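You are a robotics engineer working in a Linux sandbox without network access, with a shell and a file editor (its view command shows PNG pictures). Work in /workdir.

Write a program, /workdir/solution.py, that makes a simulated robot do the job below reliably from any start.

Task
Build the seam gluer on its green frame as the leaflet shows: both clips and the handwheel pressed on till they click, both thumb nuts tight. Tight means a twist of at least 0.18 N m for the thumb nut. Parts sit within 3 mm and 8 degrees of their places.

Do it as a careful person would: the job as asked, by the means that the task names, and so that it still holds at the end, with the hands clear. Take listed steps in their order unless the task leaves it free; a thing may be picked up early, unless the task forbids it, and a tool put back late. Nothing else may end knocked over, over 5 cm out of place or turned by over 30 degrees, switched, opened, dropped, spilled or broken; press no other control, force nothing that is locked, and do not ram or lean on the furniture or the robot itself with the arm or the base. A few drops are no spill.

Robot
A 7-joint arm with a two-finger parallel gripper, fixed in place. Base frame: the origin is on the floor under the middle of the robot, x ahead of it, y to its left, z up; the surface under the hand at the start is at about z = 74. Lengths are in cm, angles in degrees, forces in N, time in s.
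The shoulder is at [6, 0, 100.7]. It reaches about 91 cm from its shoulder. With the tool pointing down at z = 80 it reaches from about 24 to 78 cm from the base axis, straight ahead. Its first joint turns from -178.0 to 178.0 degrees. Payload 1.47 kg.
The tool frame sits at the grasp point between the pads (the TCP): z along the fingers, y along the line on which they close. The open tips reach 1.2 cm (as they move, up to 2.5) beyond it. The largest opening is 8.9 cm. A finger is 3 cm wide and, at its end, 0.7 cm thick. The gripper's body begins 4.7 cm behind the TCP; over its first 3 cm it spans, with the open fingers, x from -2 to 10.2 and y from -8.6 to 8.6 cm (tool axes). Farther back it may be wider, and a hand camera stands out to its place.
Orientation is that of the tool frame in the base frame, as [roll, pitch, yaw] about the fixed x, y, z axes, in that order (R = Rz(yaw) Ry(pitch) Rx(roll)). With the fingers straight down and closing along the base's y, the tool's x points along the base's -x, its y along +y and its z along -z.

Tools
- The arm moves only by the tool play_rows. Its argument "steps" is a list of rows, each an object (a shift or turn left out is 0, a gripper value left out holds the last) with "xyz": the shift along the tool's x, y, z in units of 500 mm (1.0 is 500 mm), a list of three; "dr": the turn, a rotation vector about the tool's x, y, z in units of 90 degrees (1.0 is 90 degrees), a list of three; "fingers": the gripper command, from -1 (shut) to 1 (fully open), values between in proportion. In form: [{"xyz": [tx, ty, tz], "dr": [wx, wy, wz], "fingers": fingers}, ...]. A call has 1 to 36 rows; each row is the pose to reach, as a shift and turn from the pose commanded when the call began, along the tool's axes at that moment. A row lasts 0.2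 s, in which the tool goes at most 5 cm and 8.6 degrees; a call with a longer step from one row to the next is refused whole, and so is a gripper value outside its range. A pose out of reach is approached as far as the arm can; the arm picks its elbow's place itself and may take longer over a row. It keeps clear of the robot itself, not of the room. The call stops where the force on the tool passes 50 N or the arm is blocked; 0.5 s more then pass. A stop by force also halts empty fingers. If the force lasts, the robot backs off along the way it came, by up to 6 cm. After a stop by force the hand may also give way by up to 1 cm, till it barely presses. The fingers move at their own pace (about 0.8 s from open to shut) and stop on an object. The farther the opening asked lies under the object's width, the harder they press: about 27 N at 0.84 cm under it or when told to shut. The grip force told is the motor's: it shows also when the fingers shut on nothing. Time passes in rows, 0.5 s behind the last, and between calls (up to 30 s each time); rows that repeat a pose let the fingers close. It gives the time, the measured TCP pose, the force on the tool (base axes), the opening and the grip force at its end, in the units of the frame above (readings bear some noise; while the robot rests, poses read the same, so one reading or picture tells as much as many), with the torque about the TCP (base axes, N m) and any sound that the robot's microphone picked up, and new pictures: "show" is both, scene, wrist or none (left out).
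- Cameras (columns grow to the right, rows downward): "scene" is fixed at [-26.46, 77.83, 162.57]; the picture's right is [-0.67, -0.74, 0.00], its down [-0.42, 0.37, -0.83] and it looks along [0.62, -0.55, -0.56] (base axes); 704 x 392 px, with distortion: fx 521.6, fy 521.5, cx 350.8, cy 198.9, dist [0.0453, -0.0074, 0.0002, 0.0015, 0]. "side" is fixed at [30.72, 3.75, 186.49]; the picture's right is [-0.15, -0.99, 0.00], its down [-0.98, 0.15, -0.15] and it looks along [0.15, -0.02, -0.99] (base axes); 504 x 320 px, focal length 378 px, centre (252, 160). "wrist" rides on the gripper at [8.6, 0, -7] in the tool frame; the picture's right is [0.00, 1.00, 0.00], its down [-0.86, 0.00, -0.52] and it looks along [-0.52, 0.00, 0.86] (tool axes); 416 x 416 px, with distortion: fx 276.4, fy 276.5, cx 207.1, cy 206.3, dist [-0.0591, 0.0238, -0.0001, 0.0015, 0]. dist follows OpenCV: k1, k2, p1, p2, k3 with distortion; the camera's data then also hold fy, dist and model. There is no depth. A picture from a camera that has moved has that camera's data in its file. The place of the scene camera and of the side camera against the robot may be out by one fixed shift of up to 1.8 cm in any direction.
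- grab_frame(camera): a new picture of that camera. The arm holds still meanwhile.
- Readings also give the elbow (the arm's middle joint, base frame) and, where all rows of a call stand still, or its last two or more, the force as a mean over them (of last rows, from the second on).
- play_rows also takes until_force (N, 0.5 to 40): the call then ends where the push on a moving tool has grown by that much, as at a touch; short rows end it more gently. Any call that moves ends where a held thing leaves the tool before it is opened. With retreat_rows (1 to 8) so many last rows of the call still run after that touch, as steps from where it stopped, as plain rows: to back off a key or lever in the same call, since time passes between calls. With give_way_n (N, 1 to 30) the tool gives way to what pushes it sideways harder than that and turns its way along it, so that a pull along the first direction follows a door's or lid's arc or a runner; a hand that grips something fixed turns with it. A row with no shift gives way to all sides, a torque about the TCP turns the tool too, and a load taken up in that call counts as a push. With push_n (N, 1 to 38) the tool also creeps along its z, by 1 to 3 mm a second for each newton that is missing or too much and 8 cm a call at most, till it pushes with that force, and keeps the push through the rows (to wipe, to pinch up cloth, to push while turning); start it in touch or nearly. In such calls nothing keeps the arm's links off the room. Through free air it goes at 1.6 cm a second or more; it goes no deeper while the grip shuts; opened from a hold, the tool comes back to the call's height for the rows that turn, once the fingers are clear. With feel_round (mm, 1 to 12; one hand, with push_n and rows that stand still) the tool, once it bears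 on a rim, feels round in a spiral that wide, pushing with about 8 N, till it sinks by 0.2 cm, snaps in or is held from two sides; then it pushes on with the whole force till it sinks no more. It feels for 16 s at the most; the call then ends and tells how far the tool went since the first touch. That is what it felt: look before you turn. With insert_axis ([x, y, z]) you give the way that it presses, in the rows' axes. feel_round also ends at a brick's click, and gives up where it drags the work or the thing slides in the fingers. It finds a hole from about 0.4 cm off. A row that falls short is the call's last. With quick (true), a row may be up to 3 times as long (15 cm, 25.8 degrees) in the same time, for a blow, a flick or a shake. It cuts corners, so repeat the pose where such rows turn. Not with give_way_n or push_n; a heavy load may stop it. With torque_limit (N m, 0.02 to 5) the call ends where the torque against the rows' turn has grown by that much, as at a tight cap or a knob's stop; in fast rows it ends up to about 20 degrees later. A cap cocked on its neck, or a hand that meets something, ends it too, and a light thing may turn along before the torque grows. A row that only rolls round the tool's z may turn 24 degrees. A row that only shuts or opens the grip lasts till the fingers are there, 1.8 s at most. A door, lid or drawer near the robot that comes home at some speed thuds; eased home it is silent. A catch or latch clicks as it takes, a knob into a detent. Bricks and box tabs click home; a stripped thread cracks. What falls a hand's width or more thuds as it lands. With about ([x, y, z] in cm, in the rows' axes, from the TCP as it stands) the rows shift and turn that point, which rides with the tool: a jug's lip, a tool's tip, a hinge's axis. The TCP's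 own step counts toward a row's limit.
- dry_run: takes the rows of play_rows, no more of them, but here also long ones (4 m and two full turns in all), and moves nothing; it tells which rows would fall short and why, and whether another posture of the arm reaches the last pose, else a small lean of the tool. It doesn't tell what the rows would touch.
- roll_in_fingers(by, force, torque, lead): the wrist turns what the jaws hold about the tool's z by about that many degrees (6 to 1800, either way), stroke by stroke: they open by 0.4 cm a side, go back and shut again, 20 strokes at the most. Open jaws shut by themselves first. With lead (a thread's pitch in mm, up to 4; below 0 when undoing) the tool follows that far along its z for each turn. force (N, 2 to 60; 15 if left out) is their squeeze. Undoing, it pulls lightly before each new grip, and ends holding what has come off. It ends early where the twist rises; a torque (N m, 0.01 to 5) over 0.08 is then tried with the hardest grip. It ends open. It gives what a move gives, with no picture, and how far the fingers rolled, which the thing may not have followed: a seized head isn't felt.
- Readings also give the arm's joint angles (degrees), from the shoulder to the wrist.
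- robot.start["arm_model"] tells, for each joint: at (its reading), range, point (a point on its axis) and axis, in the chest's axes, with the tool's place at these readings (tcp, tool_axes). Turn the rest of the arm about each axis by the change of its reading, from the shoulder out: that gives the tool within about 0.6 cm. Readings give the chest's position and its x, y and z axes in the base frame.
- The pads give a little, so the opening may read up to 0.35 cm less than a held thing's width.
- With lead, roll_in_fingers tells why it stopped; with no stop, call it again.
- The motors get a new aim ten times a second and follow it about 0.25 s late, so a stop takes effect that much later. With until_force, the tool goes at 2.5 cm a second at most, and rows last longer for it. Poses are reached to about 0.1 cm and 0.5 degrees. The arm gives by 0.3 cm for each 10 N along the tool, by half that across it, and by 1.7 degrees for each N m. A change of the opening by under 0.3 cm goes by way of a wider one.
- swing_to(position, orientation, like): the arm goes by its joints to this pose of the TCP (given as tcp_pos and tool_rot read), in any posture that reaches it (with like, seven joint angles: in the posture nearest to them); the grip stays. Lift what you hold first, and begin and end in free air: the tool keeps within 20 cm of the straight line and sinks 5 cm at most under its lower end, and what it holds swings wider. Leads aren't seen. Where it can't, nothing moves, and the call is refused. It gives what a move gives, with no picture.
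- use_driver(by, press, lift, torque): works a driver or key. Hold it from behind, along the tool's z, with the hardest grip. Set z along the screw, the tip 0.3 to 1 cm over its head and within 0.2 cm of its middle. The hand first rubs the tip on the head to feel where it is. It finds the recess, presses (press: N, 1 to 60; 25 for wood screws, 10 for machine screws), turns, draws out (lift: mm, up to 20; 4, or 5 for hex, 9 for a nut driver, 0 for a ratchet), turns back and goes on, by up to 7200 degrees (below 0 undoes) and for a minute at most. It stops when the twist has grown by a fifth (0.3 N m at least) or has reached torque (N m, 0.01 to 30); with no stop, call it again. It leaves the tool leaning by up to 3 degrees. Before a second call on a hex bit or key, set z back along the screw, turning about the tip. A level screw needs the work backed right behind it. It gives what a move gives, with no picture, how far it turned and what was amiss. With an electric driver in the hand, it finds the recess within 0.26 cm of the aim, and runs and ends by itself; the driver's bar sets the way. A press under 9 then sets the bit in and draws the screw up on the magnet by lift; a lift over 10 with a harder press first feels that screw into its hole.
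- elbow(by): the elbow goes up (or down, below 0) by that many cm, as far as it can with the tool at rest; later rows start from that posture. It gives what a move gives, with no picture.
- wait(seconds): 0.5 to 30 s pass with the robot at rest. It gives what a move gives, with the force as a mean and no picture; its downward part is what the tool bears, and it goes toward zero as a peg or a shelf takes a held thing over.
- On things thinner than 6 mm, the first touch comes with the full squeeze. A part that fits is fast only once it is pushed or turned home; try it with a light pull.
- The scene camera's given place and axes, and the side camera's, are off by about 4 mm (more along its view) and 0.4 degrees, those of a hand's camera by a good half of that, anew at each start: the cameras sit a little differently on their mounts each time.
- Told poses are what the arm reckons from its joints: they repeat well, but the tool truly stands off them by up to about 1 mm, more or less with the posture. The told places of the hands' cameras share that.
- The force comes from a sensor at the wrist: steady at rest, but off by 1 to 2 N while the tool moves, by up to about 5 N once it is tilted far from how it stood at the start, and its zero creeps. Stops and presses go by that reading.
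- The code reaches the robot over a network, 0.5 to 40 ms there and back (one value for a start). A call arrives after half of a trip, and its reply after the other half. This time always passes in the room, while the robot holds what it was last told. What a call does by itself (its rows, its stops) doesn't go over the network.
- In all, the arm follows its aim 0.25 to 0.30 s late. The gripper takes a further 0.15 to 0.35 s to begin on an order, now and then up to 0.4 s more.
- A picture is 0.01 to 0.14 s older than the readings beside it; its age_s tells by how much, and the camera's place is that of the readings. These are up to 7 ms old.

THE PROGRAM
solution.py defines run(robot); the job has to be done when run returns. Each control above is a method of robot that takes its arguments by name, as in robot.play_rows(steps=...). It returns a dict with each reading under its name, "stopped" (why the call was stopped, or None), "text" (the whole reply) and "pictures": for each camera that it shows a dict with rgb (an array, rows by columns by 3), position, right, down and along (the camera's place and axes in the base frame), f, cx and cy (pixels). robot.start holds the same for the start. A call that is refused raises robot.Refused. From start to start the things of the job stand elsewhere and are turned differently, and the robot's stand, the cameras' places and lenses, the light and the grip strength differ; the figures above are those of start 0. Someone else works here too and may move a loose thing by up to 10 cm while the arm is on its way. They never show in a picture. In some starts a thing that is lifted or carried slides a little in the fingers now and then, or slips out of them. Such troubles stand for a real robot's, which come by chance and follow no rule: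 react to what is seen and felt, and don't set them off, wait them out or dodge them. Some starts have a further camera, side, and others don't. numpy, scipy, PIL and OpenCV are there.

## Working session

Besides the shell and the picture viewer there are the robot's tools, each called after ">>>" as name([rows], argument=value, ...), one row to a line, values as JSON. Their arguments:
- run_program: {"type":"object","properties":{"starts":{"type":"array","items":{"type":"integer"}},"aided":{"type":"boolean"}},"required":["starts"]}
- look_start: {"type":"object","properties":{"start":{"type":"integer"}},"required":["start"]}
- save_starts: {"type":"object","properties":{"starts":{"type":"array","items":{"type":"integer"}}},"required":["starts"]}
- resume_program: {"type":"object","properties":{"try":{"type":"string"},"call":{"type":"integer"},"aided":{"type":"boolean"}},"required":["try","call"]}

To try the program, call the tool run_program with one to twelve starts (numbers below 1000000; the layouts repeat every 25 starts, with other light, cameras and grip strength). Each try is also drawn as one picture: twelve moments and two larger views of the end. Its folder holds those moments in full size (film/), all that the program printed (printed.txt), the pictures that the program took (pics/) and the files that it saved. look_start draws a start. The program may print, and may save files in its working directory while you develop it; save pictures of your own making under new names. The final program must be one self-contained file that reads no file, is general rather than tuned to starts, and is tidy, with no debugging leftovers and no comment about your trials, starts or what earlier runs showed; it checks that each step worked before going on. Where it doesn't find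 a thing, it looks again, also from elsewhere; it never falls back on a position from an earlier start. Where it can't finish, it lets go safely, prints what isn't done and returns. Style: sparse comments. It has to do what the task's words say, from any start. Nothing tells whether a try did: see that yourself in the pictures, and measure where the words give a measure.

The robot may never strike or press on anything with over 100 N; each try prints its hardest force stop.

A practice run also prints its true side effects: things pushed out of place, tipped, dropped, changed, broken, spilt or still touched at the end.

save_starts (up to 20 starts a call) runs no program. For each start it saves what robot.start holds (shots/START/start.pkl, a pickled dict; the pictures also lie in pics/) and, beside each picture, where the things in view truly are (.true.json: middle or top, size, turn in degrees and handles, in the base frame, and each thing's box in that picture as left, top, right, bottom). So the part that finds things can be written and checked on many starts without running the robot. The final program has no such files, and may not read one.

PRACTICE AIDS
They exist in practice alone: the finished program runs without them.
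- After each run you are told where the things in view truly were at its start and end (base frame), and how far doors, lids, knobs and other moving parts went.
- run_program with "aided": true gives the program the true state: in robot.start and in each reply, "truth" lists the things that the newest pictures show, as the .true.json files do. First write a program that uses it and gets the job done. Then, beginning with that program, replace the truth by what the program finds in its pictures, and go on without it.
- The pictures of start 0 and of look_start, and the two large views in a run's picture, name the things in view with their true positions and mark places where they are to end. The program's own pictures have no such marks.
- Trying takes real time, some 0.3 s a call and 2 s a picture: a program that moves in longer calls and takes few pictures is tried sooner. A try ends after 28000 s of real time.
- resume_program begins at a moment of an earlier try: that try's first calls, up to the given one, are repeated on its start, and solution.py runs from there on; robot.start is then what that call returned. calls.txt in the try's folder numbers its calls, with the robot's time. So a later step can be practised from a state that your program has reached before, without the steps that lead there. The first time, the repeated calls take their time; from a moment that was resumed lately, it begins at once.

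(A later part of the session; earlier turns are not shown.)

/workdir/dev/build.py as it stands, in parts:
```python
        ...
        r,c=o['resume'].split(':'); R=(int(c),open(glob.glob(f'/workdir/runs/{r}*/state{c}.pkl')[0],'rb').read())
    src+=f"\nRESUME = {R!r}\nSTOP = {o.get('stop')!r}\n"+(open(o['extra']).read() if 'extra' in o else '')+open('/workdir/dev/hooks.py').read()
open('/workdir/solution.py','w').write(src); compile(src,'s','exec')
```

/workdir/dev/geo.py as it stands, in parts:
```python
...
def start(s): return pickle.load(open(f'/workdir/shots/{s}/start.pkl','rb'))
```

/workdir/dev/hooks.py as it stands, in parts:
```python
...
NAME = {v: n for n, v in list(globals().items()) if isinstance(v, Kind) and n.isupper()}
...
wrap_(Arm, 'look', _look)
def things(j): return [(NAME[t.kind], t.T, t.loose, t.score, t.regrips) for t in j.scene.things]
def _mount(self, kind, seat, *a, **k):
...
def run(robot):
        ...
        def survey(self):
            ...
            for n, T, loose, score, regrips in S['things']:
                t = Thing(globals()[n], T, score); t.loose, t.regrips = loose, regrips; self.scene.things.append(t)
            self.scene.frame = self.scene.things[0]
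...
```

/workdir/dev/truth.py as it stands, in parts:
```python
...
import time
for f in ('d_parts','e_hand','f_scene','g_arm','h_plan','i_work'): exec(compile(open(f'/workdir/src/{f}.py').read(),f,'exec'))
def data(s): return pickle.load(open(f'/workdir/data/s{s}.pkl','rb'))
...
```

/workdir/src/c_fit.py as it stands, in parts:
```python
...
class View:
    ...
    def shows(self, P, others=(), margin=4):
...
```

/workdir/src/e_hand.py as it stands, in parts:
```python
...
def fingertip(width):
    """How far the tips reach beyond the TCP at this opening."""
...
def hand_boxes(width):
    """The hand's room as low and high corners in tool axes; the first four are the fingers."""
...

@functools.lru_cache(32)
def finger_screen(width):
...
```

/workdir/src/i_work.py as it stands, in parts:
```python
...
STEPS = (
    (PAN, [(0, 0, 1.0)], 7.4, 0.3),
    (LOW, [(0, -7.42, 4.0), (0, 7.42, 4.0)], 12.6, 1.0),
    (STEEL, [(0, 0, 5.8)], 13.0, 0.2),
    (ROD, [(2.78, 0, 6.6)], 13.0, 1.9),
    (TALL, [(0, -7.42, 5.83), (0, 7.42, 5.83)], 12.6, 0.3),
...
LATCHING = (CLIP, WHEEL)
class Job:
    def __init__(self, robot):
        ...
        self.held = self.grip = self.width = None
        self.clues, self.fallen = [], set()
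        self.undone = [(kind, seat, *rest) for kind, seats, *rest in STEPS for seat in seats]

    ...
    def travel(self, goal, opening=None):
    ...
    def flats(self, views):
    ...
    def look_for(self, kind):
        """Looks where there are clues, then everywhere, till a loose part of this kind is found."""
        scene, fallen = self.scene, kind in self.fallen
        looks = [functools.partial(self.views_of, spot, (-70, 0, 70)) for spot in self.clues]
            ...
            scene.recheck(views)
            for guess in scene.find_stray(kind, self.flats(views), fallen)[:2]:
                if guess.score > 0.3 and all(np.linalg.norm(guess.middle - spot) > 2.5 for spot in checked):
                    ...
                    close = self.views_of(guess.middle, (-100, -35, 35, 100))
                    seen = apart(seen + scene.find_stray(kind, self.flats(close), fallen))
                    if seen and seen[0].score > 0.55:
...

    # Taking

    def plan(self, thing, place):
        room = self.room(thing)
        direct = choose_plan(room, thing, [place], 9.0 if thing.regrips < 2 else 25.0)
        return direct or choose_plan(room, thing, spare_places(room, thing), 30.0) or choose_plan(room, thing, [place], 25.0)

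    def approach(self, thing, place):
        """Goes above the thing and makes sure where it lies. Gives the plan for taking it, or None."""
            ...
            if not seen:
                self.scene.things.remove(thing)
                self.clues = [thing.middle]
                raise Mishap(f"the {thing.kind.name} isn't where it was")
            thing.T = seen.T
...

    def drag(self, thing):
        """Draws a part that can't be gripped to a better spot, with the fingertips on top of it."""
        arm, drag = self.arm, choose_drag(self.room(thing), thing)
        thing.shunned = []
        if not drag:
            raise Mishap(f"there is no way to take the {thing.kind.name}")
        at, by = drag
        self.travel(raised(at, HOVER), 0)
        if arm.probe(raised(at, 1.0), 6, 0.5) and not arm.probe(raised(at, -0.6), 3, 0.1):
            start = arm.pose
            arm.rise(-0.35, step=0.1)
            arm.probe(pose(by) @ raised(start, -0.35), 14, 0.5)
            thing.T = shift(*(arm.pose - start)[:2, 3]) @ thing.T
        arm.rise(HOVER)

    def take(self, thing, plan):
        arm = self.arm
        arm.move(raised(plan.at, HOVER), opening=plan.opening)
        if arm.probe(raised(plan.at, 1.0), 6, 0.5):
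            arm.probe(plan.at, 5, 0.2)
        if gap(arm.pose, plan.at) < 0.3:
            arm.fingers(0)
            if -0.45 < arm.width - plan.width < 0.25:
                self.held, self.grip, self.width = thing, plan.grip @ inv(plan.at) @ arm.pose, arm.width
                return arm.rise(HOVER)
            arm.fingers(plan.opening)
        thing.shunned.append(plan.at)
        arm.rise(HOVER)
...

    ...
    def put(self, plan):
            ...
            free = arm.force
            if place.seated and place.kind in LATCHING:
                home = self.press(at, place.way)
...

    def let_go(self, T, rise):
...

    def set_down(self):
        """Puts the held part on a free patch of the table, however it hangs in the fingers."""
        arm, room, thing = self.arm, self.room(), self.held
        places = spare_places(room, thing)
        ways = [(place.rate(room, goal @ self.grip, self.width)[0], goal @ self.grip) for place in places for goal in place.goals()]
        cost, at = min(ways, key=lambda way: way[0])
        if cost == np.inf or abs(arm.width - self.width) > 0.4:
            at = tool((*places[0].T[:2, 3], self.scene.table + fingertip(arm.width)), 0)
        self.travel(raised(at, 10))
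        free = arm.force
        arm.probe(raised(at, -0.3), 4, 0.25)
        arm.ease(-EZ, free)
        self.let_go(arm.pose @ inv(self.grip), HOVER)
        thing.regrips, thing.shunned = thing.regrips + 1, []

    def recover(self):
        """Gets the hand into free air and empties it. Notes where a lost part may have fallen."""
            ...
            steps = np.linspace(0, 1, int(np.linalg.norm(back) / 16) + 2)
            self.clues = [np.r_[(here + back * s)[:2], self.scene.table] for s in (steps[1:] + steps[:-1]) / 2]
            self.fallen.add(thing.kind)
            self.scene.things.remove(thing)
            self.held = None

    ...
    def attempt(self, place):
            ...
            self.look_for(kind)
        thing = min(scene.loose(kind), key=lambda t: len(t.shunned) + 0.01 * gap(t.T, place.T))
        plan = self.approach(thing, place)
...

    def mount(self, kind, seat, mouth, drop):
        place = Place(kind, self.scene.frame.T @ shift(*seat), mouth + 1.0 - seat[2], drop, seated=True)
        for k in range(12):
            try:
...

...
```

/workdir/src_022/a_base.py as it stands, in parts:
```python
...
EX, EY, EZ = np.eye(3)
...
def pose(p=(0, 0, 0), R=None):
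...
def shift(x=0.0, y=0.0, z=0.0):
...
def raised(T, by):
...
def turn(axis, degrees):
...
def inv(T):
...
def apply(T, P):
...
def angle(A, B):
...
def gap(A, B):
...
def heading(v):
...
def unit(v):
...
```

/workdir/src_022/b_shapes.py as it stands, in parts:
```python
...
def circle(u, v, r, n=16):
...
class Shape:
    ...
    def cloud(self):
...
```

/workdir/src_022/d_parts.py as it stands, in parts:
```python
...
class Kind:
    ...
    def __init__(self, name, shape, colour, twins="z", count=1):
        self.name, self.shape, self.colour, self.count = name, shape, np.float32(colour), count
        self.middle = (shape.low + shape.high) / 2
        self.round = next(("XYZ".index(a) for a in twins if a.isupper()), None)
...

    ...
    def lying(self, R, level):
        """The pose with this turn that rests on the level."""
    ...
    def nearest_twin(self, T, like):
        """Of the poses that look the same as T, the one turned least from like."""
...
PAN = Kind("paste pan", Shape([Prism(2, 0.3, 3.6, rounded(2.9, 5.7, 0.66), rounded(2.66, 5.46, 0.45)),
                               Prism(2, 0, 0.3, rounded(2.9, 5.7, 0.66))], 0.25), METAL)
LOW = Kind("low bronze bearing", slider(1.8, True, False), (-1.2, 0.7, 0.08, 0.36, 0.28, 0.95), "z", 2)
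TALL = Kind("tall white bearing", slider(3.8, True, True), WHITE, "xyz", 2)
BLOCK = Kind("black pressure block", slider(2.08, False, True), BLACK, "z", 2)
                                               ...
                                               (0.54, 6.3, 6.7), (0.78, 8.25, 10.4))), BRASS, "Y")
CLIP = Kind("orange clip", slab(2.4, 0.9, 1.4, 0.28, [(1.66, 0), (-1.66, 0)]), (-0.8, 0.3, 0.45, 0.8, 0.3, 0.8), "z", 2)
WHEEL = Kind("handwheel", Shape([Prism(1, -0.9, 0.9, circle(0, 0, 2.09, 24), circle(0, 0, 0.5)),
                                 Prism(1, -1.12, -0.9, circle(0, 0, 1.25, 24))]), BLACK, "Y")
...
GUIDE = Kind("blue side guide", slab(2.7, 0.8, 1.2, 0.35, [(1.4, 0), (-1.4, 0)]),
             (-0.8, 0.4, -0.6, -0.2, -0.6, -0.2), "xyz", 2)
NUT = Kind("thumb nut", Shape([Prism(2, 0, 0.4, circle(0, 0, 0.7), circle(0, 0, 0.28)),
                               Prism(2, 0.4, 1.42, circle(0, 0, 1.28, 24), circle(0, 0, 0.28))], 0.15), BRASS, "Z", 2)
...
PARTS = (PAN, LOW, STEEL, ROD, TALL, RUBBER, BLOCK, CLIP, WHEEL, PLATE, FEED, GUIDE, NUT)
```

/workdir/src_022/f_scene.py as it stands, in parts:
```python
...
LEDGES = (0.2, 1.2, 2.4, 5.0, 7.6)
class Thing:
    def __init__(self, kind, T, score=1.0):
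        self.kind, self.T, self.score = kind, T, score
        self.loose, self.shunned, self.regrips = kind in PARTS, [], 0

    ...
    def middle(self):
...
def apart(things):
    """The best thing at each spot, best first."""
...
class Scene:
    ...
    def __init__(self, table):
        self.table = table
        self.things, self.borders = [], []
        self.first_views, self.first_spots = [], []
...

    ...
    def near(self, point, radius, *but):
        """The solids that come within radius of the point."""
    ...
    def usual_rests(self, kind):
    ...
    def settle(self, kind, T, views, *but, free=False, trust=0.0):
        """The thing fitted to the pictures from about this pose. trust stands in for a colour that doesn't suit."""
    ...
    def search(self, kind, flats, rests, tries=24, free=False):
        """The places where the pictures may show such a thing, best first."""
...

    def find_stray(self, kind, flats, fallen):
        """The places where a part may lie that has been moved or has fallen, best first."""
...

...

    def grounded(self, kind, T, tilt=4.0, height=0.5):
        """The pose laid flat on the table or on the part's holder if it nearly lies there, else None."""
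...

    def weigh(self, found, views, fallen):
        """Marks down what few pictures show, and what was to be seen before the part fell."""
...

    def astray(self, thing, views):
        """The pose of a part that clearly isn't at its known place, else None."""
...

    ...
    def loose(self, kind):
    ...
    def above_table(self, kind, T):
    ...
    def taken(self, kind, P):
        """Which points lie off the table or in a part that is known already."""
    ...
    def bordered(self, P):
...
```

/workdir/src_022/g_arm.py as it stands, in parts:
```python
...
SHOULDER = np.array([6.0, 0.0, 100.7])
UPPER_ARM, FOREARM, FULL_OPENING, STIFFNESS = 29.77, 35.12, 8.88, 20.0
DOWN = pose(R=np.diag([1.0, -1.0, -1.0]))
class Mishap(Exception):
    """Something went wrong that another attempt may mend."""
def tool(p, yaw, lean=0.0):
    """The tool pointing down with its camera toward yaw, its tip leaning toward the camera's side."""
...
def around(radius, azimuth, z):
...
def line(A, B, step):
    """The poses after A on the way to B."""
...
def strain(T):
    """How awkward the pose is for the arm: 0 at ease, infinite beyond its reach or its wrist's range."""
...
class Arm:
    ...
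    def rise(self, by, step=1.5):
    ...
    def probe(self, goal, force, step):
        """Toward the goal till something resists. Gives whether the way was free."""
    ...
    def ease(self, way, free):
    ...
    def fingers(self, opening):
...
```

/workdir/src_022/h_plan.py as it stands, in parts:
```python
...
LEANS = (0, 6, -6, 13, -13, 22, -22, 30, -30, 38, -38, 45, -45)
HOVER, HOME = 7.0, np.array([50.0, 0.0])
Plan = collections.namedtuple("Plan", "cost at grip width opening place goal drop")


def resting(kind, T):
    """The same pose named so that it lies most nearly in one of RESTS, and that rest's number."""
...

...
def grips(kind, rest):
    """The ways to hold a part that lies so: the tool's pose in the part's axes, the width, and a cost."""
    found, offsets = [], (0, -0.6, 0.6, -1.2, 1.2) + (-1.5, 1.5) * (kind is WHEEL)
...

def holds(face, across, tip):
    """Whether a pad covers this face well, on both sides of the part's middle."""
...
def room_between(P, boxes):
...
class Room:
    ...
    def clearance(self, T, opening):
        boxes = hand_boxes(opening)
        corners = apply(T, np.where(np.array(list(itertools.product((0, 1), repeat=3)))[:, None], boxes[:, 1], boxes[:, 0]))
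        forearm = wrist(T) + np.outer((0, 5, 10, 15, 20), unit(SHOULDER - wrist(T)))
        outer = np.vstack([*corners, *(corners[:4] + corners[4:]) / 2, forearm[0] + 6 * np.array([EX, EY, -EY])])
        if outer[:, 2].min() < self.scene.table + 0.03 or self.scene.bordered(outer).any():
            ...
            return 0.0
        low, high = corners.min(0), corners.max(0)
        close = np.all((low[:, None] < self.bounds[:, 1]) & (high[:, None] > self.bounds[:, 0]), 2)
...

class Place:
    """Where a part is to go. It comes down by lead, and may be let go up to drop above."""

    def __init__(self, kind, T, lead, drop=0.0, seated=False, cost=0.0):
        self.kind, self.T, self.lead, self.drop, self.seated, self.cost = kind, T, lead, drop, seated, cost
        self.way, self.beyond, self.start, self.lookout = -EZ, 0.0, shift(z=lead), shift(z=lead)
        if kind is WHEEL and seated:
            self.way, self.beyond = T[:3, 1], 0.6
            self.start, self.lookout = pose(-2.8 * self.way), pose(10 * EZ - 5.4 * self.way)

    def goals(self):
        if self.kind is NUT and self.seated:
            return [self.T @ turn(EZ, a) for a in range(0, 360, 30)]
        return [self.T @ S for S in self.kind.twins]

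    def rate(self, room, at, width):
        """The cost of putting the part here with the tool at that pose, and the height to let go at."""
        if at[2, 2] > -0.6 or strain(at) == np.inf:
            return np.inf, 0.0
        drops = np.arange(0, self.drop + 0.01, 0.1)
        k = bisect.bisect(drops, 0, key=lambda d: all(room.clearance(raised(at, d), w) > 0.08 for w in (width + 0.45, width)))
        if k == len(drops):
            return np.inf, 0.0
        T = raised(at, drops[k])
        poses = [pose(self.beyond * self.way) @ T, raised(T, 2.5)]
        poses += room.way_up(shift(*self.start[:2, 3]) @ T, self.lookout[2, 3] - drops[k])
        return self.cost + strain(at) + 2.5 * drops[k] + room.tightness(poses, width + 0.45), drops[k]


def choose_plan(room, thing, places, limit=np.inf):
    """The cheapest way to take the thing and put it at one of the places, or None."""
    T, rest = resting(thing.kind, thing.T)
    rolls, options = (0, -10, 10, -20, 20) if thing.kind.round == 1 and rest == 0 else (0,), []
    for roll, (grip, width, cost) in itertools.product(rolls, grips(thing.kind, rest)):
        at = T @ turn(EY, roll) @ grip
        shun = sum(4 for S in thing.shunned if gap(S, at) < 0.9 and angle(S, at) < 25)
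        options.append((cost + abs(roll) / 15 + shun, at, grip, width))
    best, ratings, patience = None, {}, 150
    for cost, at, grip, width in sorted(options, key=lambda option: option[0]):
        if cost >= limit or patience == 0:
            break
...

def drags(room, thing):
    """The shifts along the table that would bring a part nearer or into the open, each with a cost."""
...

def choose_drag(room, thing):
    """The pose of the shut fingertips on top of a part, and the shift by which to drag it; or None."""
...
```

```bash
cd /workdir/dev; export OMP_NUM_THREADS=1; python - <<'E'
def edit(f,*pairs):
    f='/workdir/src/'+f; s=open(f).read()
    for a,b in pairs:
        if isinstance(a,tuple):
            i=s.index(a[0]); j=s.index(a[1],i) if a[1] else len(s); s=s[:i]+b+s[j:]
        else:
            assert s.count(a)==1,(f,a,s.count(a)); s=s.replace(a,b)
    open(f,'w').write(s)
open('ed.py','w').write('''def edit(f,*pairs):
    f=('/workdir/src/' if '/' not in f else '')+f; s=open(f).read()
    for a,b in pairs:
        if isinstance(a,tuple):
            i=s.index(a[0]); j=s.index(a[1],i) if a[1] else len(s); s=s[:i]+b+s[j:]
        else:
            assert s.count(a)==1,(f,a,s.count(a)); s=s.replace(a,b)
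    open(f,'w').write(s)
''')
edit('d_parts.py',('(-0.8, 0.3, 0.45, 0.8, 0.3, 0.8), "z", 2)','\n            (-0.8, 0.3, 0.45, 0.8, 0.3, 0.8), "xyz", 2)'),('(-1.66, 0)]), \n','(-1.66, 0)]),\n'))
edit('h_plan.py',
(('LEANS = ','HOVER, HOME'),'LEANS = (0, 6, -6, 13, -13, 22, -22, 30, -30, 38, -38, 45, -45, 52, 60, 68)\n'),
(('def resting','def holds'),'''def lie(kind, T):
    """The number of the rest in which the part most nearly lies."""
    ups = np.array([(T @ S)[2, :3] for S in kind.twins])
    if kind.round is not None:
        ups = ups * np.eye(3)[kind.round]
        ups[:, 3 - kind.round] = np.sqrt(abs(1 - ups[:, kind.round] ** 2))
    return int(np.argmax([(ups @ R[2, :3]).max() - 1e-4 * k for k, R in enumerate(RESTS)]))


def resting(kind, T):
    """The same pose named so that it lies most nearly in one of RESTS, and that rest's number."""
    rest = lie(kind, T)
    twins = [kind.nearest_twin(T, turn(EZ, yaw) @ RESTS[rest]) for yaw in range(0, 360, 30)]
    return max(twins, key=lambda U: U[2, :3] @ RESTS[rest][2, :3]), rest


def steady_rests(kind):
    """The numbers of the different ways in which it can lie, without those in which it topples easily."""
    sizes = [abs(R[:3, :3] @ kind.size) for R in RESTS]
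    return {k for k, size in enumerate(sizes) if lie(kind, RESTS[k]) == k and size[2] < 2.2 * size[:2].min()}


def toppled(kind, T):
    """The pose in which a part ends that is let go touching the table, or None if it could fall either way."""
    faces = np.diag(T[2, :3])
    if kind.round is not None:
        faces = np.array([faces[kind.round], T[2, :3] - faces[kind.round]])
    weights, P = np.linalg.norm(faces / kind.size, axis=1), apply(T, kind.shape.wire)
    if np.sort(weights)[-2] < 0.5 * weights.max():
        axis, foot = np.cross(T[:3, :3] @ unit(faces[weights.argmax()]), EZ), P[P[:, 2].argmin()]
        return pose(foot) @ turn(unit(axis), np.degrees(np.arcsin(np.linalg.norm(axis)))) @ pose(-foot) @ T


def lean_cost(lean):
    return abs(lean) / 18 + max(abs(lean) - 24, 0) / 7


@functools.lru_cache(None)
def grips(kind, rest):
    """The ways to hold a part that lies so: the tool's pose in the part's axes, the width, and a cost."""
    found, centre = [], kind.middle * [1, kind.round != 1, 1]
    offsets = (0, -0.6, 0.6, -1.2, 1.2) + (-1.5, 1.5) * (kind is WHEEL or rest > 0)
    spun = kind.round is not None and abs(RESTS[rest][2, kind.round]) > 0.9
    for yaw in range(0, 360, 30 if spun else 90):
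        axes = turn(EZ, -yaw) @ RESTS[rest] @ pose(-centre)
        P = apply(axes, kind.shape.cloud)
        floor, local = P[:, 2].min(), P[abs(P[:, 0]) < 3.2]
        low, high = local[:, 1].min(), local[:, 1].max()
        width, tip = high - low, fingertip(min(high - low, FULL_OPENING))
        faces = local[local[:, 1] < low + 0.06], local[local[:, 1] > high - 0.06]
        top = min(face[:, 2].max() for face in faces)
        bites = np.unique(np.minimum([0.5, 0.7, 0.95, 1.25, 1.6, 2.1], top - floor - 0.14)) if width < 7.5 else ()
        for lean, offset, bite in itertools.product(LEANS if rest else LEANS[:-3], offsets, bites):
            side = 1.55 * np.sin(np.radians(lean))
            T = tool((offset + side, (low + high) / 2, top - bite + abs(side)), 0, lean) @ shift(z=-tip)
            if all(holds(apply(inv(T), face), face[:, 0], tip) for face in faces):
                if room_between(apply(inv(T), P[::3]), hand_boxes(width)[6:]) > 0.3:
                    cost = lean_cost(lean) + 1.3 * abs(offset) + 1.5 * max(1.3 - bite, 0) + 0.3 * max(bite - 1.6, 0)
                    rolls_when_pressed = kind is CLIP and width > 4
                    found.append(Grip(inv(axes) @ T, width, cost + 4 * rolls_when_pressed))
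    return found


@functools.lru_cache(None)
def ways_down(kind, grip):
    """The ways to set a held part on the table: a cost, its pose over the origin, and the lie in which it ends."""
    ways, hand = [], corners(hand_boxes(grip.width + 0.45))
    for lean in LEANS:
        T = tool((0, 0, 0), 0, lean) @ inv(grip.T)
        T = shift(*-apply(T, kind.middle)[:2]) @ kind.lying(T, 0)
        drop = 0.1 - apply(T @ grip.T, hand)[..., 2].min()
        end = toppled(kind, T) if drop < SPARE_DROP else None
        if end is not None:
            ways.append((lean_cost(lean) / 3 + angle(end, T) / 6 + 2 * max(drop, 0), T, lie(kind, end)))
    return [way for way in ways if way[2] == 0] or ways


@functools.lru_cache(None)
def righting(kind, rest, steps=2):
    """The cost of getting a part upright from this lie in so many steps, and the best grips to begin with."""
    if rest == 0 or steps == 0:
        return np.inf if rest else 0.0, []
    ways = [(8 + grip.cost + cost + righting(kind, end, steps - 1)[0], grip)
            for grip in grips(kind, rest) for cost, _, end in ways_down(kind, grip) if end != rest]
    least = min((cost for cost, _ in ways), default=np.inf)
    return least, [grip for cost, grip in ways if cost < least + 0.5]


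'''),
('''HOVER, HOME = 7.0, np.array([50.0, 0.0])
Plan = collections.namedtuple("Plan", "cost at grip width opening place goal drop")
''','''HOVER, SPARE_DROP, HOME = 7.0, 0.8, np.array([50.0, 0.0])
Plan = collections.namedtuple("Plan", "cost at grip width opening place goal drop")


class Grip:
    """T is the tool's pose in the part's axes."""

    def __init__(self, T, width, cost=0.0):
        self.T, self.width, self.cost = T, width, cost
'''),
('''"""The ways to hold a part that lies so: the tool's pose in the part's axes, the width, and a cost."""''','"""The ways to hold a part that lies so."""'),
('''        corners = apply(T, np.where(np.array(list(itertools.product((0, 1), repeat=3)))[:, None], boxes[:, 1], boxes[:, 0]))
''','''        points = apply(T, corners(boxes))
'''),
('[*corners, *(corners[:4] + corners[4:]) / 2,','[*points, *(points[:4] + points[4:]) / 2,'),
('corners.min(0), corners.max(0)','points.min(0), points.max(0)'),
(('class Place','def drags'),'''class Place:
    """Where a part is to go. It comes down by lead, and may be let go up to drop above."""

    def __init__(self, kind, T, lead, drop):
        self.kind, self.T, self.lead, self.drop = kind, T, lead, drop
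        self.way, self.beyond, self.start, self.lookout = -EZ, 0.0, shift(z=lead), shift(z=lead)

    def rate(self, room, at, width):
        """The cost of putting the part here with the tool at that pose, and the height to let go at."""
        if at[2, 2] > -0.35 or strain(at) == np.inf:
            return np.inf, 0.0
        drops = np.arange(0, self.drop + 0.01, 0.1)
        k = bisect.bisect(drops, 0, key=lambda d: min(room.clearance(raised(at, d), width + w) for w in (0.45, 0)) > 0.08)
        if k == len(drops):
            return np.inf, 0.0
        T = raised(at, drops[k])
        poses = [pose(self.beyond * self.way) @ T, raised(T, 2.5)]
        poses += room.way_up(shift(*self.start[:2, 3]) @ T, self.lookout[2, 3] - drops[k])
        return strain(at) + 2.5 * drops[k] + room.tightness(poses, width + 0.45), drops[k]

    def best(self, room, grip):
        """The cost, the drop and the part's pose of the best way to put it here."""
        best = np.inf, 0.0, None
        for cost, goal in sorted(self.goals(grip), key=lambda way: way[0] + strain(way[1] @ grip.T)):
            if cost + strain(goal @ grip.T) < best[0]:
                more, drop = self.rate(room, goal @ grip.T, grip.width)
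                best = min(best, (cost + more, drop, goal), key=lambda rating: rating[0])
        return best


class Seat(Place):
    """A part's place on the frame. The handwheel goes on from the side."""

    def __init__(self, kind, T, lead, drop):
        super().__init__(kind, T, lead, drop)
        if kind is WHEEL:
            self.way, self.beyond = T[:3, 1], 0.6
            self.start, self.lookout = pose(-2.8 * self.way), pose(10 * EZ - 5.4 * self.way)

    def least(self, grip):
        return 0.0

    def goals(self, grip):
        turns = [np.eye(4)]
        if self.kind.round is not None:
            turns = [turn(np.eye(3)[self.kind.round], a) for a in range(0, 360, 30 if self.kind is NUT else 15)]
        goals = [self.T @ S @ R for S in self.kind.twins for R in turns]
        return [(lean_cost(np.degrees(np.arccos(np.clip(-(T @ grip.T)[2, 2], -1, 1)))) / 6, T) for T in goals]


class Spare(Place):
    """A free patch of the table, where a part can be put down or turned over, to be taken afresh."""

    def __init__(self, room, thing):
        kind, scene = thing.kind, room.scene
        spots = np.array([around(r, a, scene.table) for r in range(36, 64, 2) for a in range(-40, 41, 3)])
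        free, ring = cKDTree(room.cloud[:, :2]).query(spots[:, :2])[0], np.c_[circle(0, 0, 13), np.ones(16)]
        free *= [not scene.bordered(spot + ring).any() for spot in spots] & ~scene.taken(kind, spots - 5 * EX)
        worth = np.minimum(free, 10 + np.linalg.norm(kind.size) / 3) - 0.02 * np.linalg.norm(spots - thing.middle, axis=1)
        super().__init__(kind, pose(spots[worth.argmax()]), 5.0, SPARE_DROP)

    def ways(self, grip):
        ways = [(cost + min(righting(self.kind, end)[0], 60), T, end) for cost, T, end in ways_down(self.kind, grip)]
        return sorted(ways, key=lambda way: way[0])

    def least(self, grip):
        return min((way[0] for way in self.ways(grip)), default=np.inf)

    def goals(self, grip):
        kind = self.kind
        for cost, T, end in self.ways(grip)[:3]:
            onward = [resting(kind, toppled(kind, T))[0] @ later.T for later in righting(kind, end)[1]]
            for Z in (self.T @ turn(EZ, yaw) for yaw in range(0, 360, 30)):
                rolls_to_edge = kind.round is not None and abs((Z @ T)[1, kind.round]) > 0.5
                yield cost + 2 * rolls_to_edge + min((strain(Z @ at) for at in onward), default=0), Z @ T


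def choose_plan(room, thing, place, limit):
    """The cheapest way to take the thing and put it at the place, or None."""
    T, rest = resting(thing.kind, thing.T)
    rolls, options = (0, -10, 10, -20, 20) if thing.kind.round == 1 and rest == 0 else (0,), []
    for roll, grip in itertools.product(rolls, grips(thing.kind, rest)):
        at = T @ turn(EY, roll) @ grip.T
        shun = sum(4 for S in room.scene.shunned if gap(S, at) < 0.9 and angle(S, at) < 25)
        options.append((grip.cost + abs(roll) / 15 + shun, place.least(grip), at, grip))
    best, rating, patience = None, functools.lru_cache(None)(functools.partial(place.best, room)), 150
    for cost, least, at, grip in sorted(options, key=lambda option: option[0] + option[1]):
        if cost + least >= limit or patience == 0:
            break
        cost += strain(at)
        if cost + least >= limit or room.clearance(at, grip.width) < 0.08:
            continue
        patience -= best is not None
        more, drop, goal = rating(grip)
        for spare, fee in ((1.5, 0), (0.7, 0.8)):
            opening = min(grip.width + spare, FULL_OPENING)
            if cost + more + fee < limit:
                total = cost + more + fee + room.tightness(room.way_up(at, HOVER), opening)
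                if total < limit:
                    limit, best = total, Plan(total, at, grip.T, grip.width, opening, place, goal, drop)
    return best


'''),
('''        turns = [np.eye(4)]
        if self.kind.round is not None:
            turns = [turn(np.eye(3)[self.kind.round], a) for a in range(0, 360, 30 if self.kind is NUT else 15)]
        goals = [self.T @ S @ R for S in self.kind.twins for R in turns]
        return [(lean_cost(np.degrees(np.arccos(np.clip(-(T @ grip.T)[2, 2], -1, 1)))) / 6, T) for T in goals]
''','''        twins = [turn(EZ, a) for a in range(0, 360, 30)] if self.kind is NUT else self.kind.twins
        goals = [self.T @ S for S in twins]
        if self.kind.round == 1:
            goals += [T @ turn(EY, heading((-grip.T[2, 2], grip.T[0, 2]))) for T in goals if abs(grip.T[1, 1]) < 0.9]
        return [(0.0, T) for T in goals]
'''),
(('def choose_drag',None),'''def pinches(thing):
    """Poses of the open fingers round a part, whichever way it is turned, each with a cost and the opening."""
    P, azimuth = apply(thing.T, thing.kind.shape.cloud) - thing.middle, heading(thing.middle - SHOULDER)
    for lean, side, offset in itertools.product((0, 15, 25, 33, 40, 45, 50, 56), range(-60, 61, 10), (0, -0.6, -1.2)):
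        Z, corner = turn(EZ, azimuth + side), 1.55 * np.sin(np.radians(lean))
        width, low = np.ptp(P @ Z[:3, 1]), max(P[:, 2].min() + 0.15, P[:, 2].max() - 2.2)
        if width < 6.5 and low + 0.4 - offset * np.tan(np.radians(lean)) < P[:, 2].max():
            T = pose(thing.middle) @ Z @ tool((offset + corner, 0, low + corner), 0, lean) @ shift(z=-fingertip(2))
            yield lean / 25 + abs(side) / 90 - offset + width / 3, T, width + 1.0


def touches(thing):
    """Poses of the shut fingertips on top of a part, best on its far side lest it tip, each with a cost and the opening."""
    P, azimuth = apply(thing.T, thing.kind.shape.cloud), heading(thing.middle - SHOULDER)
    top = P[P[:, 2] > P[:, 2].max() - 0.1]
    aims = thing.middle + apply(turn(EZ, azimuth), [(0.4, 0, 0), (-0.4, 0, 0), (-0.6, 0.9, 0), (-0.6, -0.9, 0)])
    spots, tips = top[cKDTree(top).query(aims)[1]], list(itertools.product((-1.4, 1.4), (-0.6, 0.6), [fingertip(0)]))
    for k, lean, side, roll in itertools.product(range(4), (0, 15, 25, 33, 40, 45, 50), range(-50, 51, 10), range(0, 360, 30)):
        R = turn(EZ, azimuth + side) @ turn(EY, -lean) @ turn(EZ, roll) @ DOWN
        edge = apply(R, tips)
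        T = pose(spots[k] - edge[edge[:, 2] < edge[:, 2].min() + 0.05].mean(0)) @ R
        yield 8 + 1.5 * min(k, 2) + lean / 25 + abs(side) / 90 + abs(roll % 180 - 90) / 90, T, 0.0


def choose_drag(room, thing):
    """The tool's pose at a part, the opening, and the shift by which to drag it; or None."""
    holds = []
    for ways in (pinches(thing), touches(thing)):
        ways = sorted(((cost + strain(T), T, opening) for cost, T, opening in ways), key=lambda way: way[0])
        holds += itertools.islice((way for way in ways if room.tightness(room.way_up(way[1], HOVER), way[2]) < np.inf), 40)
    best, limit = None, np.inf
    for (cost, by), (more, T, opening) in sorted(itertools.product(drags(room, thing), holds), key=lambda w: w[0][0] + w[1][0]):
        if cost + more < limit:
            total = cost + more + room.tightness(line(T, pose(by) @ T, 1.5) + room.way_up(pose(by) @ T, HOVER), opening)
            if total < limit:
                limit, best = total, (T, opening, by)
    return best
'''))
edit('d_parts.py',('self.middle = (shape.low + shape.high) / 2','self.middle, self.size = (shape.low + shape.high) / 2, shape.high - shape.low'))
edit('e_hand.py',('''@functools.lru_cache(32)''','''def corners(boxes):
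    return np.where(np.array(list(itertools.product((0, 1), repeat=3)))[:, None], boxes[:, 1], boxes[:, 0])


@functools.lru_cache(32)'''))
edit('f_scene.py',
('''        self.loose, self.shunned, self.regrips = kind in PARTS, [], 0''','''        self.loose = kind in PARTS'''),
('self.things, self.borders = [], []','self.things, self.borders, self.shunned = [], [], []'),
(('    def find_stray','    def grounded'),'''    def find_stray(self, kind, flats, expected):
        """The places where a missing part may lie, best first. Its expected lie is None if it has fallen."""
        views, rests = [flat.view for flat in flats], [RESTS[k] for k in steady_rests(kind) | {expected or 0}]
        found = self.search(kind, flats, self.usual_rests(kind), 16)[:6]
        for R in rests:
            found += self.search(kind, flats, [kind.lying(R, self.table)], 12)[:4]
        found = self.weigh(found, views, expected)
        if not found or found[0].score < 0.65:
            lifted = [self.search(kind, flats, [kind.lying(R, self.table + z) for z in LEDGES], 16, True)[:4] for R in rests]
            found = apart(found + self.weigh(sum(lifted, []), views, expected))
        return apart(self.weigh(sum((self.other_lies(t, rests, views) for t in found[:3]), []), views, expected) + found)

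    def other_lies(self, thing, rests, views):
        """The likeliest ways in which a part could lie at this spot, also on a slant."""
        kind, (T, rest) = thing.kind, resting(thing.kind, thing.T)
        yaw, floor = heading((T @ inv(RESTS[rest]))[:3, 0]), apply(T, kind.shape.wire)[:, 2].min()
        found = [thing]
        for R, a in itertools.product(rests, (0, 90, 180, 270)):
            for level in {self.table, max(self.table, round(floor, 1))}:
                U = kind.lying(turn(EZ, yaw + a) @ R, level)
                U = shift(*(thing.middle - apply(U, kind.middle))[:2]) @ U
                found.append(self.settle(kind, U, views, free=level > self.table))
        found = sorted(found, key=lambda t: -t.score)[:4]
        return found + [self.settle(kind, t.T, views, free=True) for t in found]

'''),
(('    def weigh','    def astray'),'''    def weigh(self, found, views, expected):
        """Marks down odd lies, what few pictures show, and what was to be seen before the part fell."""
        weighed = []
        for thing in found:
            kind, P = thing.kind, apply(thing.T, thing.kind.shape.wire[::7])
            if P[:, 2].min() > self.table - 0.5 and not self.taken(kind, thing.middle[None])[0]:
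                sight = sum(v.shows(P + [0, 0, 0.2], self.near(thing.middle, 20)).mean() for v in views)
                score = thing.score * min(0.55 + 0.3 * sight, 1) * (1 if expected in (None, lie(kind, thing.T)) else 0.88)
                score *= 0.94 if self.grounded(kind, thing.T, 2, 0.15) is None else 1
                if expected is None and all(np.linalg.norm(thing.middle - spot) > 3 for spot in self.first_spots):
                    before = [v for v in self.first_views if v.shows(P).mean() > 0.5]
                    score -= 0.7 * max(self.settle(kind, thing.T, before).score - 0.2, 0) if before else 0
                weighed.append(Thing(kind, self.above_table(kind, resting(kind, thing.T)[0]), score))
        return apart(weighed)

'''))
edit('i_work.py',
('self.clues, self.fallen = [], set()','self.clues, self.lies, self.regrips = [], {}, 0'),
('scene, fallen = self.scene, kind in self.fallen','scene, expected = self.scene, self.lies.get(kind, 0)'),
('self.flats(views), fallen)','self.flats(views), expected)'),('self.flats(close), fallen)','self.flats(close), expected)'),
('''    # Taking
''','''    def lose(self, thing, fallen=False, clues=None):
        """Notes that a part has to be looked for."""
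        self.scene.things.remove(thing)
        self.lies[thing.kind] = None if fallen else lie(thing.kind, thing.T)
        self.clues = clues or [thing.middle]

    # Taking
'''),
(('        direct = choose_plan','    def approach'),'''        direct = choose_plan(room, thing, place, 9.0 if self.regrips < 2 else 25.0)
        return direct or choose_plan(room, thing, Spare(room, thing), 80.0) or choose_plan(room, thing, place, 25.0)

'''),
('''                self.scene.things.remove(thing)
                self.clues = [thing.middle]
''','''                self.lose(thing)
'''),
(('    def drag','    def take'),'''    def drag(self, thing):
        """Draws a part that can't be taken to a better spot, between the fingers or with their tips on top of it."""
        arm, drag = self.arm, choose_drag(self.room(thing), thing)
        self.scene.shunned = []
        if not drag:
            self.lose(thing, fallen=True)
            raise Mishap(f"there is no way to take the {thing.kind.name}")
        at, opening, by = drag
        self.travel(raised(at, HOVER), opening)
        above = arm.probe(raised(at, 1.0), 6, 0.5)
        if above and opening and arm.probe(at, 5, 0.2):
            arm.fingers(0)
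            arm.rise(0.15)
            arm.probe(pose(by) @ arm.aim, 14, 0.5)
            arm.fingers(opening)
        elif above and not opening and not arm.probe(raised(at, -0.6), 3, 0.1):
            end = pose(by) @ raised(arm.pose, -0.35)
            arm.rise(-0.35, step=0.1)
            arm.probe(end, 14, 0.5)
        thing.T = shift(*(arm.pose - at)[:2, 3]) @ thing.T
        self.lose(thing)
        arm.rise(HOVER)

'''),
('thing.shunned.append(plan.at)','self.scene.shunned.append(plan.at)'),
('if place.seated and place.kind in LATCHING','if isinstance(place, Seat) and place.kind in LATCHING'),
(('    def set_down','    def recover'),'''    def set_down(self):
        """Puts the held part on a free patch of the table, however it hangs in the fingers."""
        arm, room, thing = self.arm, self.room(), self.held
        spare = Spare(room, thing)
        cost, drop, goal = spare.best(room, Grip(self.grip, self.width))
        unsure = cost == np.inf or abs(arm.width - self.width) > 0.4
        at = raised(tool(spare.T[:3, 3], 0), fingertip(arm.width)) if unsure else raised(goal, drop) @ self.grip
        self.travel(raised(at, 10))
        free = arm.force
        arm.probe(raised(at, -0.3), 4, 0.25)
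        arm.ease(-EZ, free)
        self.let_go(arm.pose @ inv(self.grip), HOVER)
        self.lose(thing, unsure)

'''),
('''            self.clues = [np.r_[(here + back * s)[:2], self.scene.table] for s in (steps[1:] + steps[:-1]) / 2]
            self.fallen.add(thing.kind)
            self.scene.things.remove(thing)
''','''            self.lose(thing, True, [np.r_[(here + back * s)[:2], self.scene.table] for s in (steps[1:] + steps[:-1]) / 2])
'''),
(('        thing = min(scene.loose(kind)','        fast = '),'''        misses = {t: sum(gap(t.T, S) < 8 for S in scene.shunned) for t in scene.loose(kind)}
        thing = min(misses, key=lambda t: misses[t] + 0.01 * gap(t.T, place.T))
        plan = self.approach(thing, place)
        if not plan or misses[thing] > 2:
            self.drag(thing)
            return False
        turned = lie(kind, thing.T) != 0
        self.take(thing, plan)
        self.put(plan)
        if plan.place is not place:
            self.regrips, scene.shunned = self.regrips + 1, []
            if turned:
                self.lose(thing)
            return False
'''),
('''        place = Place(kind, self.scene.frame.T @ shift(*seat), mouth + 1.0 - seat[2], drop, seated=True)
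        for k in range(12):''','''        place = Seat(kind, self.scene.frame.T @ shift(*seat), mouth + 1.0 - seat[2], drop)
        self.regrips, self.scene.shunned = 0, []
        for k in range(16):'''),
)
edit('/workdir/dev/hooks.py',('t.score, t.regrips)','t.score, 0)'),('t.loose, t.regrips = loose, regrips','t.loose = loose'))
E
cat > p4.py <<'E'
from v8 import *
# re-orientation: every kind in every lie at a few spots
seed=int(sys.argv[1]); rng=np.random.default_rng(seed); kinds=[globals()[n] for n in sys.argv[3:]] or (LOW,BLOCK,TALL,CLIP,GUIDE,NUT,WHEEL,PAN)
S0,V=scene(int(sys.argv[2])); Tf=S0.frame.T
for kind in kinds:
  for rest in sorted(steady_rests(kind)-{0}):
    t0=time.time(); r=righting(kind,rest); print(NAME[kind],rest,len(grips(kind,rest)),f'right {r[0]:.1f} {time.time()-t0:.0f}s',end=': ')
    for rep in range(3):
        S=copy.copy(S0); S.things=[S0.frame]+[Thing(t.kind,t.T) for t in S0.things[1:]]; S.shunned=[]
        for k,seats,mouth,drop in STEPS:
            if k is kind: break
            for seat,t in zip(seats,S.loose(k)): t.T=Tf@shift(*seat); t.loose=False
        thing=S.loose(kind)[0]; place=Seat(kind,Tf@shift(*seats[0]),mouth+1-seats[0][2],drop); tree=cKDTree(Room(S,thing).cloud[:,:2])
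        while True:
            p=apply(Tf,[rng.uniform(-22,16),rng.uniform(-28,28),0])
            if tree.query(p[:2])[0]>kind.size.max()/2+0.3 and not S.bordered(p[None]+[3,0,1])[0]: break
        T=kind.lying(turn(EZ,rng.uniform(0,360))@RESTS[rest],S.table); thing.T=shift(*(p-apply(T,kind.middle))[:2])@T
        J=Job.__new__(Job); J.scene=S; J.held=None; J.regrips=0; txt=''; t0=time.time()
        for _ in range(6):
            p=J.plan(thing,place)
            if not p:
                d=choose_drag(Room(S,thing),thing)
                if not d: txt+=f' DEAD@{apply(inv(Tf),thing.middle).round(0)}'; break
                txt+=' pinch' if d[1] else ' top'; thing.T=pose(d[2])@thing.T; continue
            ln=lambda T:np.degrees(np.arctan2(T[2,0],-T[2,2]))
            txt+=f' {ln(p.at):.0f}>{ln(p.goal@p.grip):.0f}'
            if p.place is place: txt+=' OK'; break
            thing.T=toppled(kind,p.goal); J.regrips+=1; txt+=f'(t{angle(thing.T,p.goal):.0f} d{p.drop:.1f})={lie(kind,thing.T)}'
        print(txt,f'{time.time()-t0:.0f}s',end=' |',flush=True)
    print()
E
timeout 550 python p4.py 1 2
```

```text
LOW 1 1516 right 14.1 9s:  -22>68(t0 d0.0)=0 0>-0 OK 10s | -22>68(t0 d0.0)=0 0>-0 OK 7s | -22>68(t0 d0.0)=0 0>-0 OK 8s |
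LOW 3 1804 right 14.2 0s:  -22>68(t0 d0.0)=0 0>-0 OK 6s | -22>68(t0 d0.0)=0 0>-0 OK 5s | -22>68(t0 d0.0)=0 0>-0 OK 5s |
LOW 5 1468 right 27.5 0s:  -22>68(t0 d0.0)=3 -22>68(t0 d0.0)=0 0>-0 OK 6s | -22>68(t0 d0.0)=3 -22>68(t0 d0.0)=0 0>-0 OK 6s | -22>68(t0 d0.0)=3 -22>68(t0 d0.0)=0 0>-0 OK 7s |
BLOCK 1 1526 right 14.1 9s:  0>0(t0 d0.0)=1 -22>68 OK 5s | -6>68(t16 d0.0)=0 0>-0 OK 4s | -0>-0(t0 d0.0)=1 -22>68 OK 5s |
BLOCK 3 1814 right 14.1 0s:  -22>68(t0 d0.0)=0 0>-0 OK 5s | -22>68(t0 d0.0)=0 0>-0 OK 4s | -13>68(t9 d0.0)=0 0>-0 OK 3s |
BLOCK 5 1188 right 27.5 0s:  -13>68(t9 d0.1)=3 -22>68(t0 d0.0)=0 0>-0 OK 3s | -13>68(t9 d0.1)=3 -22>68(t0 d0.0)=0 0>-0 OK 4s | -22>68(t0 d0.0)=3 -22>68(t0 d0.0)=0 0>-0 OK 4s |
TALL 1 1498 right 13.0 7s:  -22>68(t0 d0.0)=0 0>-0 OK 7s | -22>68(t0 d0.0)=0 0>-0 OK 7s | -13>68(t9 d0.0)=0 0>-0 OK 6s |
TALL 3 1784 right 13.0 0s:  -22>68(t0 d0.0)=0 0>-0 OK 5s | -22>68(t0 d0.0)=0 0>-0 OK 2s | -22>68(t0 d0.0)=0 -0>-0 OK 2s |
CLIP 1 2110 right 18.5 9s:  22>-68 OK 3s | 22>-68 OK 1s | 0>68(t22 d0.0)=0 0>-0 OK 2s |
GUIDE 1 1640 right 14.5 8s:  0>0(t0 d0.0)=1 -22>68(t0 d0.0)=0 0>-0 OK 15s | -22>68(t0 d0.0)=0 0>-0 OK 9s | -22>68(t0 d0.0)=0 0>-0 OK 4s |
NUT 1 1650 right 14.5 8s:  22>-68 OK 2s | 0>0(t0 d0.0)=1 -22>68 OK 8s | -22>68 OK 2s |
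NUT 5 1728 right 29.0 0s:  -13>68(t9 d0.0)=1 -22>68 OK 5s | -22>60(t8 d0.0)=1 -22>68 OK 5s | -22>60(t8 d0.0)=1 -22>68 OK 7s |
WHEEL 1 5808 right 12.6 12s:  -22>60(t8 d0.0)=0 -6>-6 OK 26s | -22>60(t8 d0.0)=0 -6>-6 OK 33s | -22>60(t8 d0.0)=0 -6>-6 OK 31s |
WHEEL 2 5808 right 12.6 16s:  -22>68 OK 4s | -22>68 OK 2s | -22>68 OK 2s |
PAN 3 984 right 25.7 8s:  -22>68(t0 d0.0)=1 -22>68(t0 d0.0)=0 13>13 OK 10s | -22>68(t0 d0.0)=1 -22>68(t0 d0.0)=0 13>13 OK 6s | -22>68(t0 d0.0)=1 -22>68(t0 d0.0)=0 13>13 OK 6s |
PAN 5 985 right 25.7 0s:  -22>68(t0 d0.0)=1 -22>68(t0 d0.0)=0 13>13 OK 7s | -22>68(t0 d0.0)=1 -22>68(t0 d0.0)=0 13>13 OK 7s | -22>68(t0 d0.0)=1 -22>68(t0 d0.0)=0 13>13 OK 8s |Traceback (most recent call last):
  File "<stdin>", line 419, in <module>
  File "<stdin>", line 2, in edit
FileNotFoundError: [Errno 2] No such file or directory: '/workdir/src//workdir/dev/hooks.py'
```

```bash
cd /workdir/dev; export OMP_NUM_THREADS=1; python - <<'E'
from ed import edit
edit('/workdir/dev/hooks.py',('t.score, t.regrips)','t.score, 0)'),('t.loose, t.regrips = loose, regrips','t.loose = loose'))
edit('h_plan.py',
('return abs(lean) / 18 + max(abs(lean) - 24, 0) / 7','return abs(lean) / 18 + max(abs(lean) - 24, 0) / 7 + max(abs(lean) - 45, 0) ** 2 / 150'),
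('lean_cost(lean) / 3 + angle(end, T) / 6','lean_cost(lean) + angle(end, T) / 3'),
(('        goals = [self.T @ S for S in twins]','\n\nclass Spare'),'        return [(0.0, self.T @ S) for S in twins]\n'),
('min(righting(self.kind, end)[0], 60)','min(righting(self.kind, end)[0], 70)'))
edit('i_work.py',
(('        direct = choose_plan','    def approach'),'''        direct = lie(thing.kind, thing.T) == 0 and choose_plan(room, thing, place, 9.0 if self.regrips < 2 else 25.0)
        return direct or choose_plan(room, thing, Spare(room, thing), 99.0) or choose_plan(room, thing, place, 25.0)

'''))
E
grep -n "regrips\|shunned\|seated\|best_lie\|spare_places" ../src/*.py | cut -c1-150; (timeout 560 python p4.py 2 2 LOW BLOCK TALL CLIP > o1 2>&1 & timeout 560 python p4.py 3 0 GUIDE NUT WHEEL PAN > o2 2>&1; wait); cat o1 o2
```

```text
../src/f_scene.py:33:        self.things, self.borders, self.shunned = [], [], []
../src/h_plan.py:253:        shun = sum(4 for S in room.scene.shunned if gap(S, at) < 0.9 and angle(S, at) < 25)
../src/i_work.py:30:        self.clues, self.lies, self.regrips = [], {}, 0
../src/i_work.py:139:        direct = lie(thing.kind, thing.T) == 0 and choose_plan(room, thing, place, 9.0 if self.regrips < 2 else 25.0)
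../src/i_work.py:164:        self.scene.shunned = []
../src/i_work.py:195:        self.scene.shunned.append(plan.at)
../src/i_work.py:376:        """Takes a part to its place, or to where it can be taken better. Gives whether it is seated."""
../src/i_work.py:380:        misses = {t: sum(gap(t.T, S) < 8 for S in scene.shunned) for t in scene.loose(kind)}
../src/i_work.py:390:            self.regrips, scene.shunned = self.regrips + 1, []
../src/i_work.py:402:        self.regrips, self.scene.shunned = 0, []
../src/i_work.py:411:        raise Mishap(f"the {kind.name} couldn't be seated")
LOW 1 1516 right 20.9 10s:  -6>-6(t0 d0.0)=1 -38>52(t0 d0.0)=0 0>-0 OK 5s | -0>-0(t0 d0.0)=1 52>-38(t0 d0.0)=0 0>-0 OK 5s | -13>52(t25 d0.1)=0 -0>-0 OK 4s |
LOW 3 1804 right 20.9 0s:  38>-38(t14 d0.0)=0 0>-0 OK 4s | 52>-38(t0 d0.0)=0 0>-0 OK 5s | -22>52(t16 d0.0)=0 -0>-0 OK 4s |
LOW 5 1468 right 40.9 0s:  -22>52(t16 d0.0)=1 -38>52(t0 d0.0)=0 0>-0 OK 8s | -30>52(t8 d0.0)=3 -45>45(t0 d0.0)=0 -0>-0 OK 6s | 52>-38(t0 d0.1)=3 -30>45(t15 d0.0)=0 -0>-0 OK 5s |
BLOCK 1 1526 right 20.6 10s:  0>0(t0 d0.0)=1 38>-38(t14 d0.0)=0 -0>-0 OK 2s | 52>-38(t0 d0.0)=0 0>-0 OK 1s | -38>52(t0 d0.0)=0 0>-0 OK 1s |
BLOCK 3 1814 right 20.7 0s:  -45>45(t0 d0.0)=0 -0>-0 OK 1s | 30>-38(t22 d0.0)=0 0>-0 OK 1s | -30>52(t8 d0.1)=0 -0>-0 OK 1s |
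BLOCK 5 1188 right 40.6 0s:  52>-38(t0 d0.1)=3 52>-38(t0 d0.0)=0 -0>-0 OK 2s | -38>52(t0 d0.1)=3 -45>45(t0 d0.0)=0 -0>-0 OK 1s | -38>52(t0 d0.1)=3 -45>45(t0 d0.0)=0 -0>-0 OK 1s |
TALL 1 1498 right 19.7 8s:  -38>45(t7 d0.0)=0 -0>-0 OK 1s | -0>0(t0 d0.0)=1 45>-38(t7 d0.0)=0 0>-0 OK 8s | 0>0(t0 d0.0)=1 -38>52(t0 d0.0)=0 0>-0 OK 4s |
TALL 3 1784 right 19.8 0s:  -38>45(t7 d0.0)=0 0>-0 OK 0s | 45>-38(t7 d0.0)=0 -0>-0 OK 0s | -13>60(t17 d0.0)=0 0>-0 OK 1s |
CLIP 1 2110 right 25.0 10s:  -30>52(t8 d0.0)=0 0>-0 OK 9s | 52>-38(t0 d0.1)=0 0>-0 OK 2s | 52>-38(t0 d0.1)=0 -0>-0 OK 1s |
GUIDE 1 1640 right 21.2 9s:  45>-38(t7 d0.0)=0 -0>0 OK 2s | 45>-38(t7 d0.0)=0 0>0 OK 2s | -22>52(t16 d0.0)=0 0>0 OK 2s |
NUT 1 1650 right 21.1 8s:  13>-0(t0 d0.0)=1 -22>52(t16 d0.0)=0 0>0 OK 3s | -38>52(t0 d0.0)=0 -0>0 OK 1s | 52>-38(t0 d0.0)=0 -0>0 OK 0s |
NUT 5 1728 right 42.3 0s:  45>-38(t7 d0.1)=1 52>-38(t0 d0.0)=0 -0>0 OK 3s | -38>45(t7 d0.1)=1 -38>52(t0 d0.0)=0 -0>0 OK 2s | 45>-38(t7 d0.1)=1 52>-38(t0 d0.0)=0 -0>0 OK 2s |
WHEEL 1 5808 right 19.3 15s:  -38>45(t7 d0.0)=0 -6>-6 OK 4s | -38>52(t0 d0.0)=0 -6>-6 OK 7s | -38>45(t7 d0.0)=0 -6>-6 OK 4s |
WHEEL 2 5808 right 19.3 14s:  45>-38(t7 d0.0)=0 -6>-6 OK 4s | -38>45(t7 d0.0)=0 -6>-6 OK 5s | -38>45(t7 d0.0)=0 -6>-6 OK 4s |
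PAN 3 984 right 38.8 7s:  45>-45(t0 d0.0)=1 52>-30(t8 d0.0)=0 13>13 OK 5s | 0>0(t0 d0.0)=3 45>-45(t0 d0.0)=1 52>-30(t8 d0.0)=0 13>13 OK 4s | 0>0(t0 d0.0)=3 45>-45(t0 d0.0)=1 52>-30(t8 d0.0)=0 13>13 OK 8s |
PAN 5 985 right 38.8 0s:  -45>45(t0 d0.0)=1 -45>45(t0 d0.0)=0 13>13 OK 2s | 45>-45(t0 d0.0)=1 -45>45(t0 d0.0)=0 13>13 OK 2s | 45>-45(t0 d0.0)=1 45>-38(t7 d0.0)=0 13>13 OK 2s |
```

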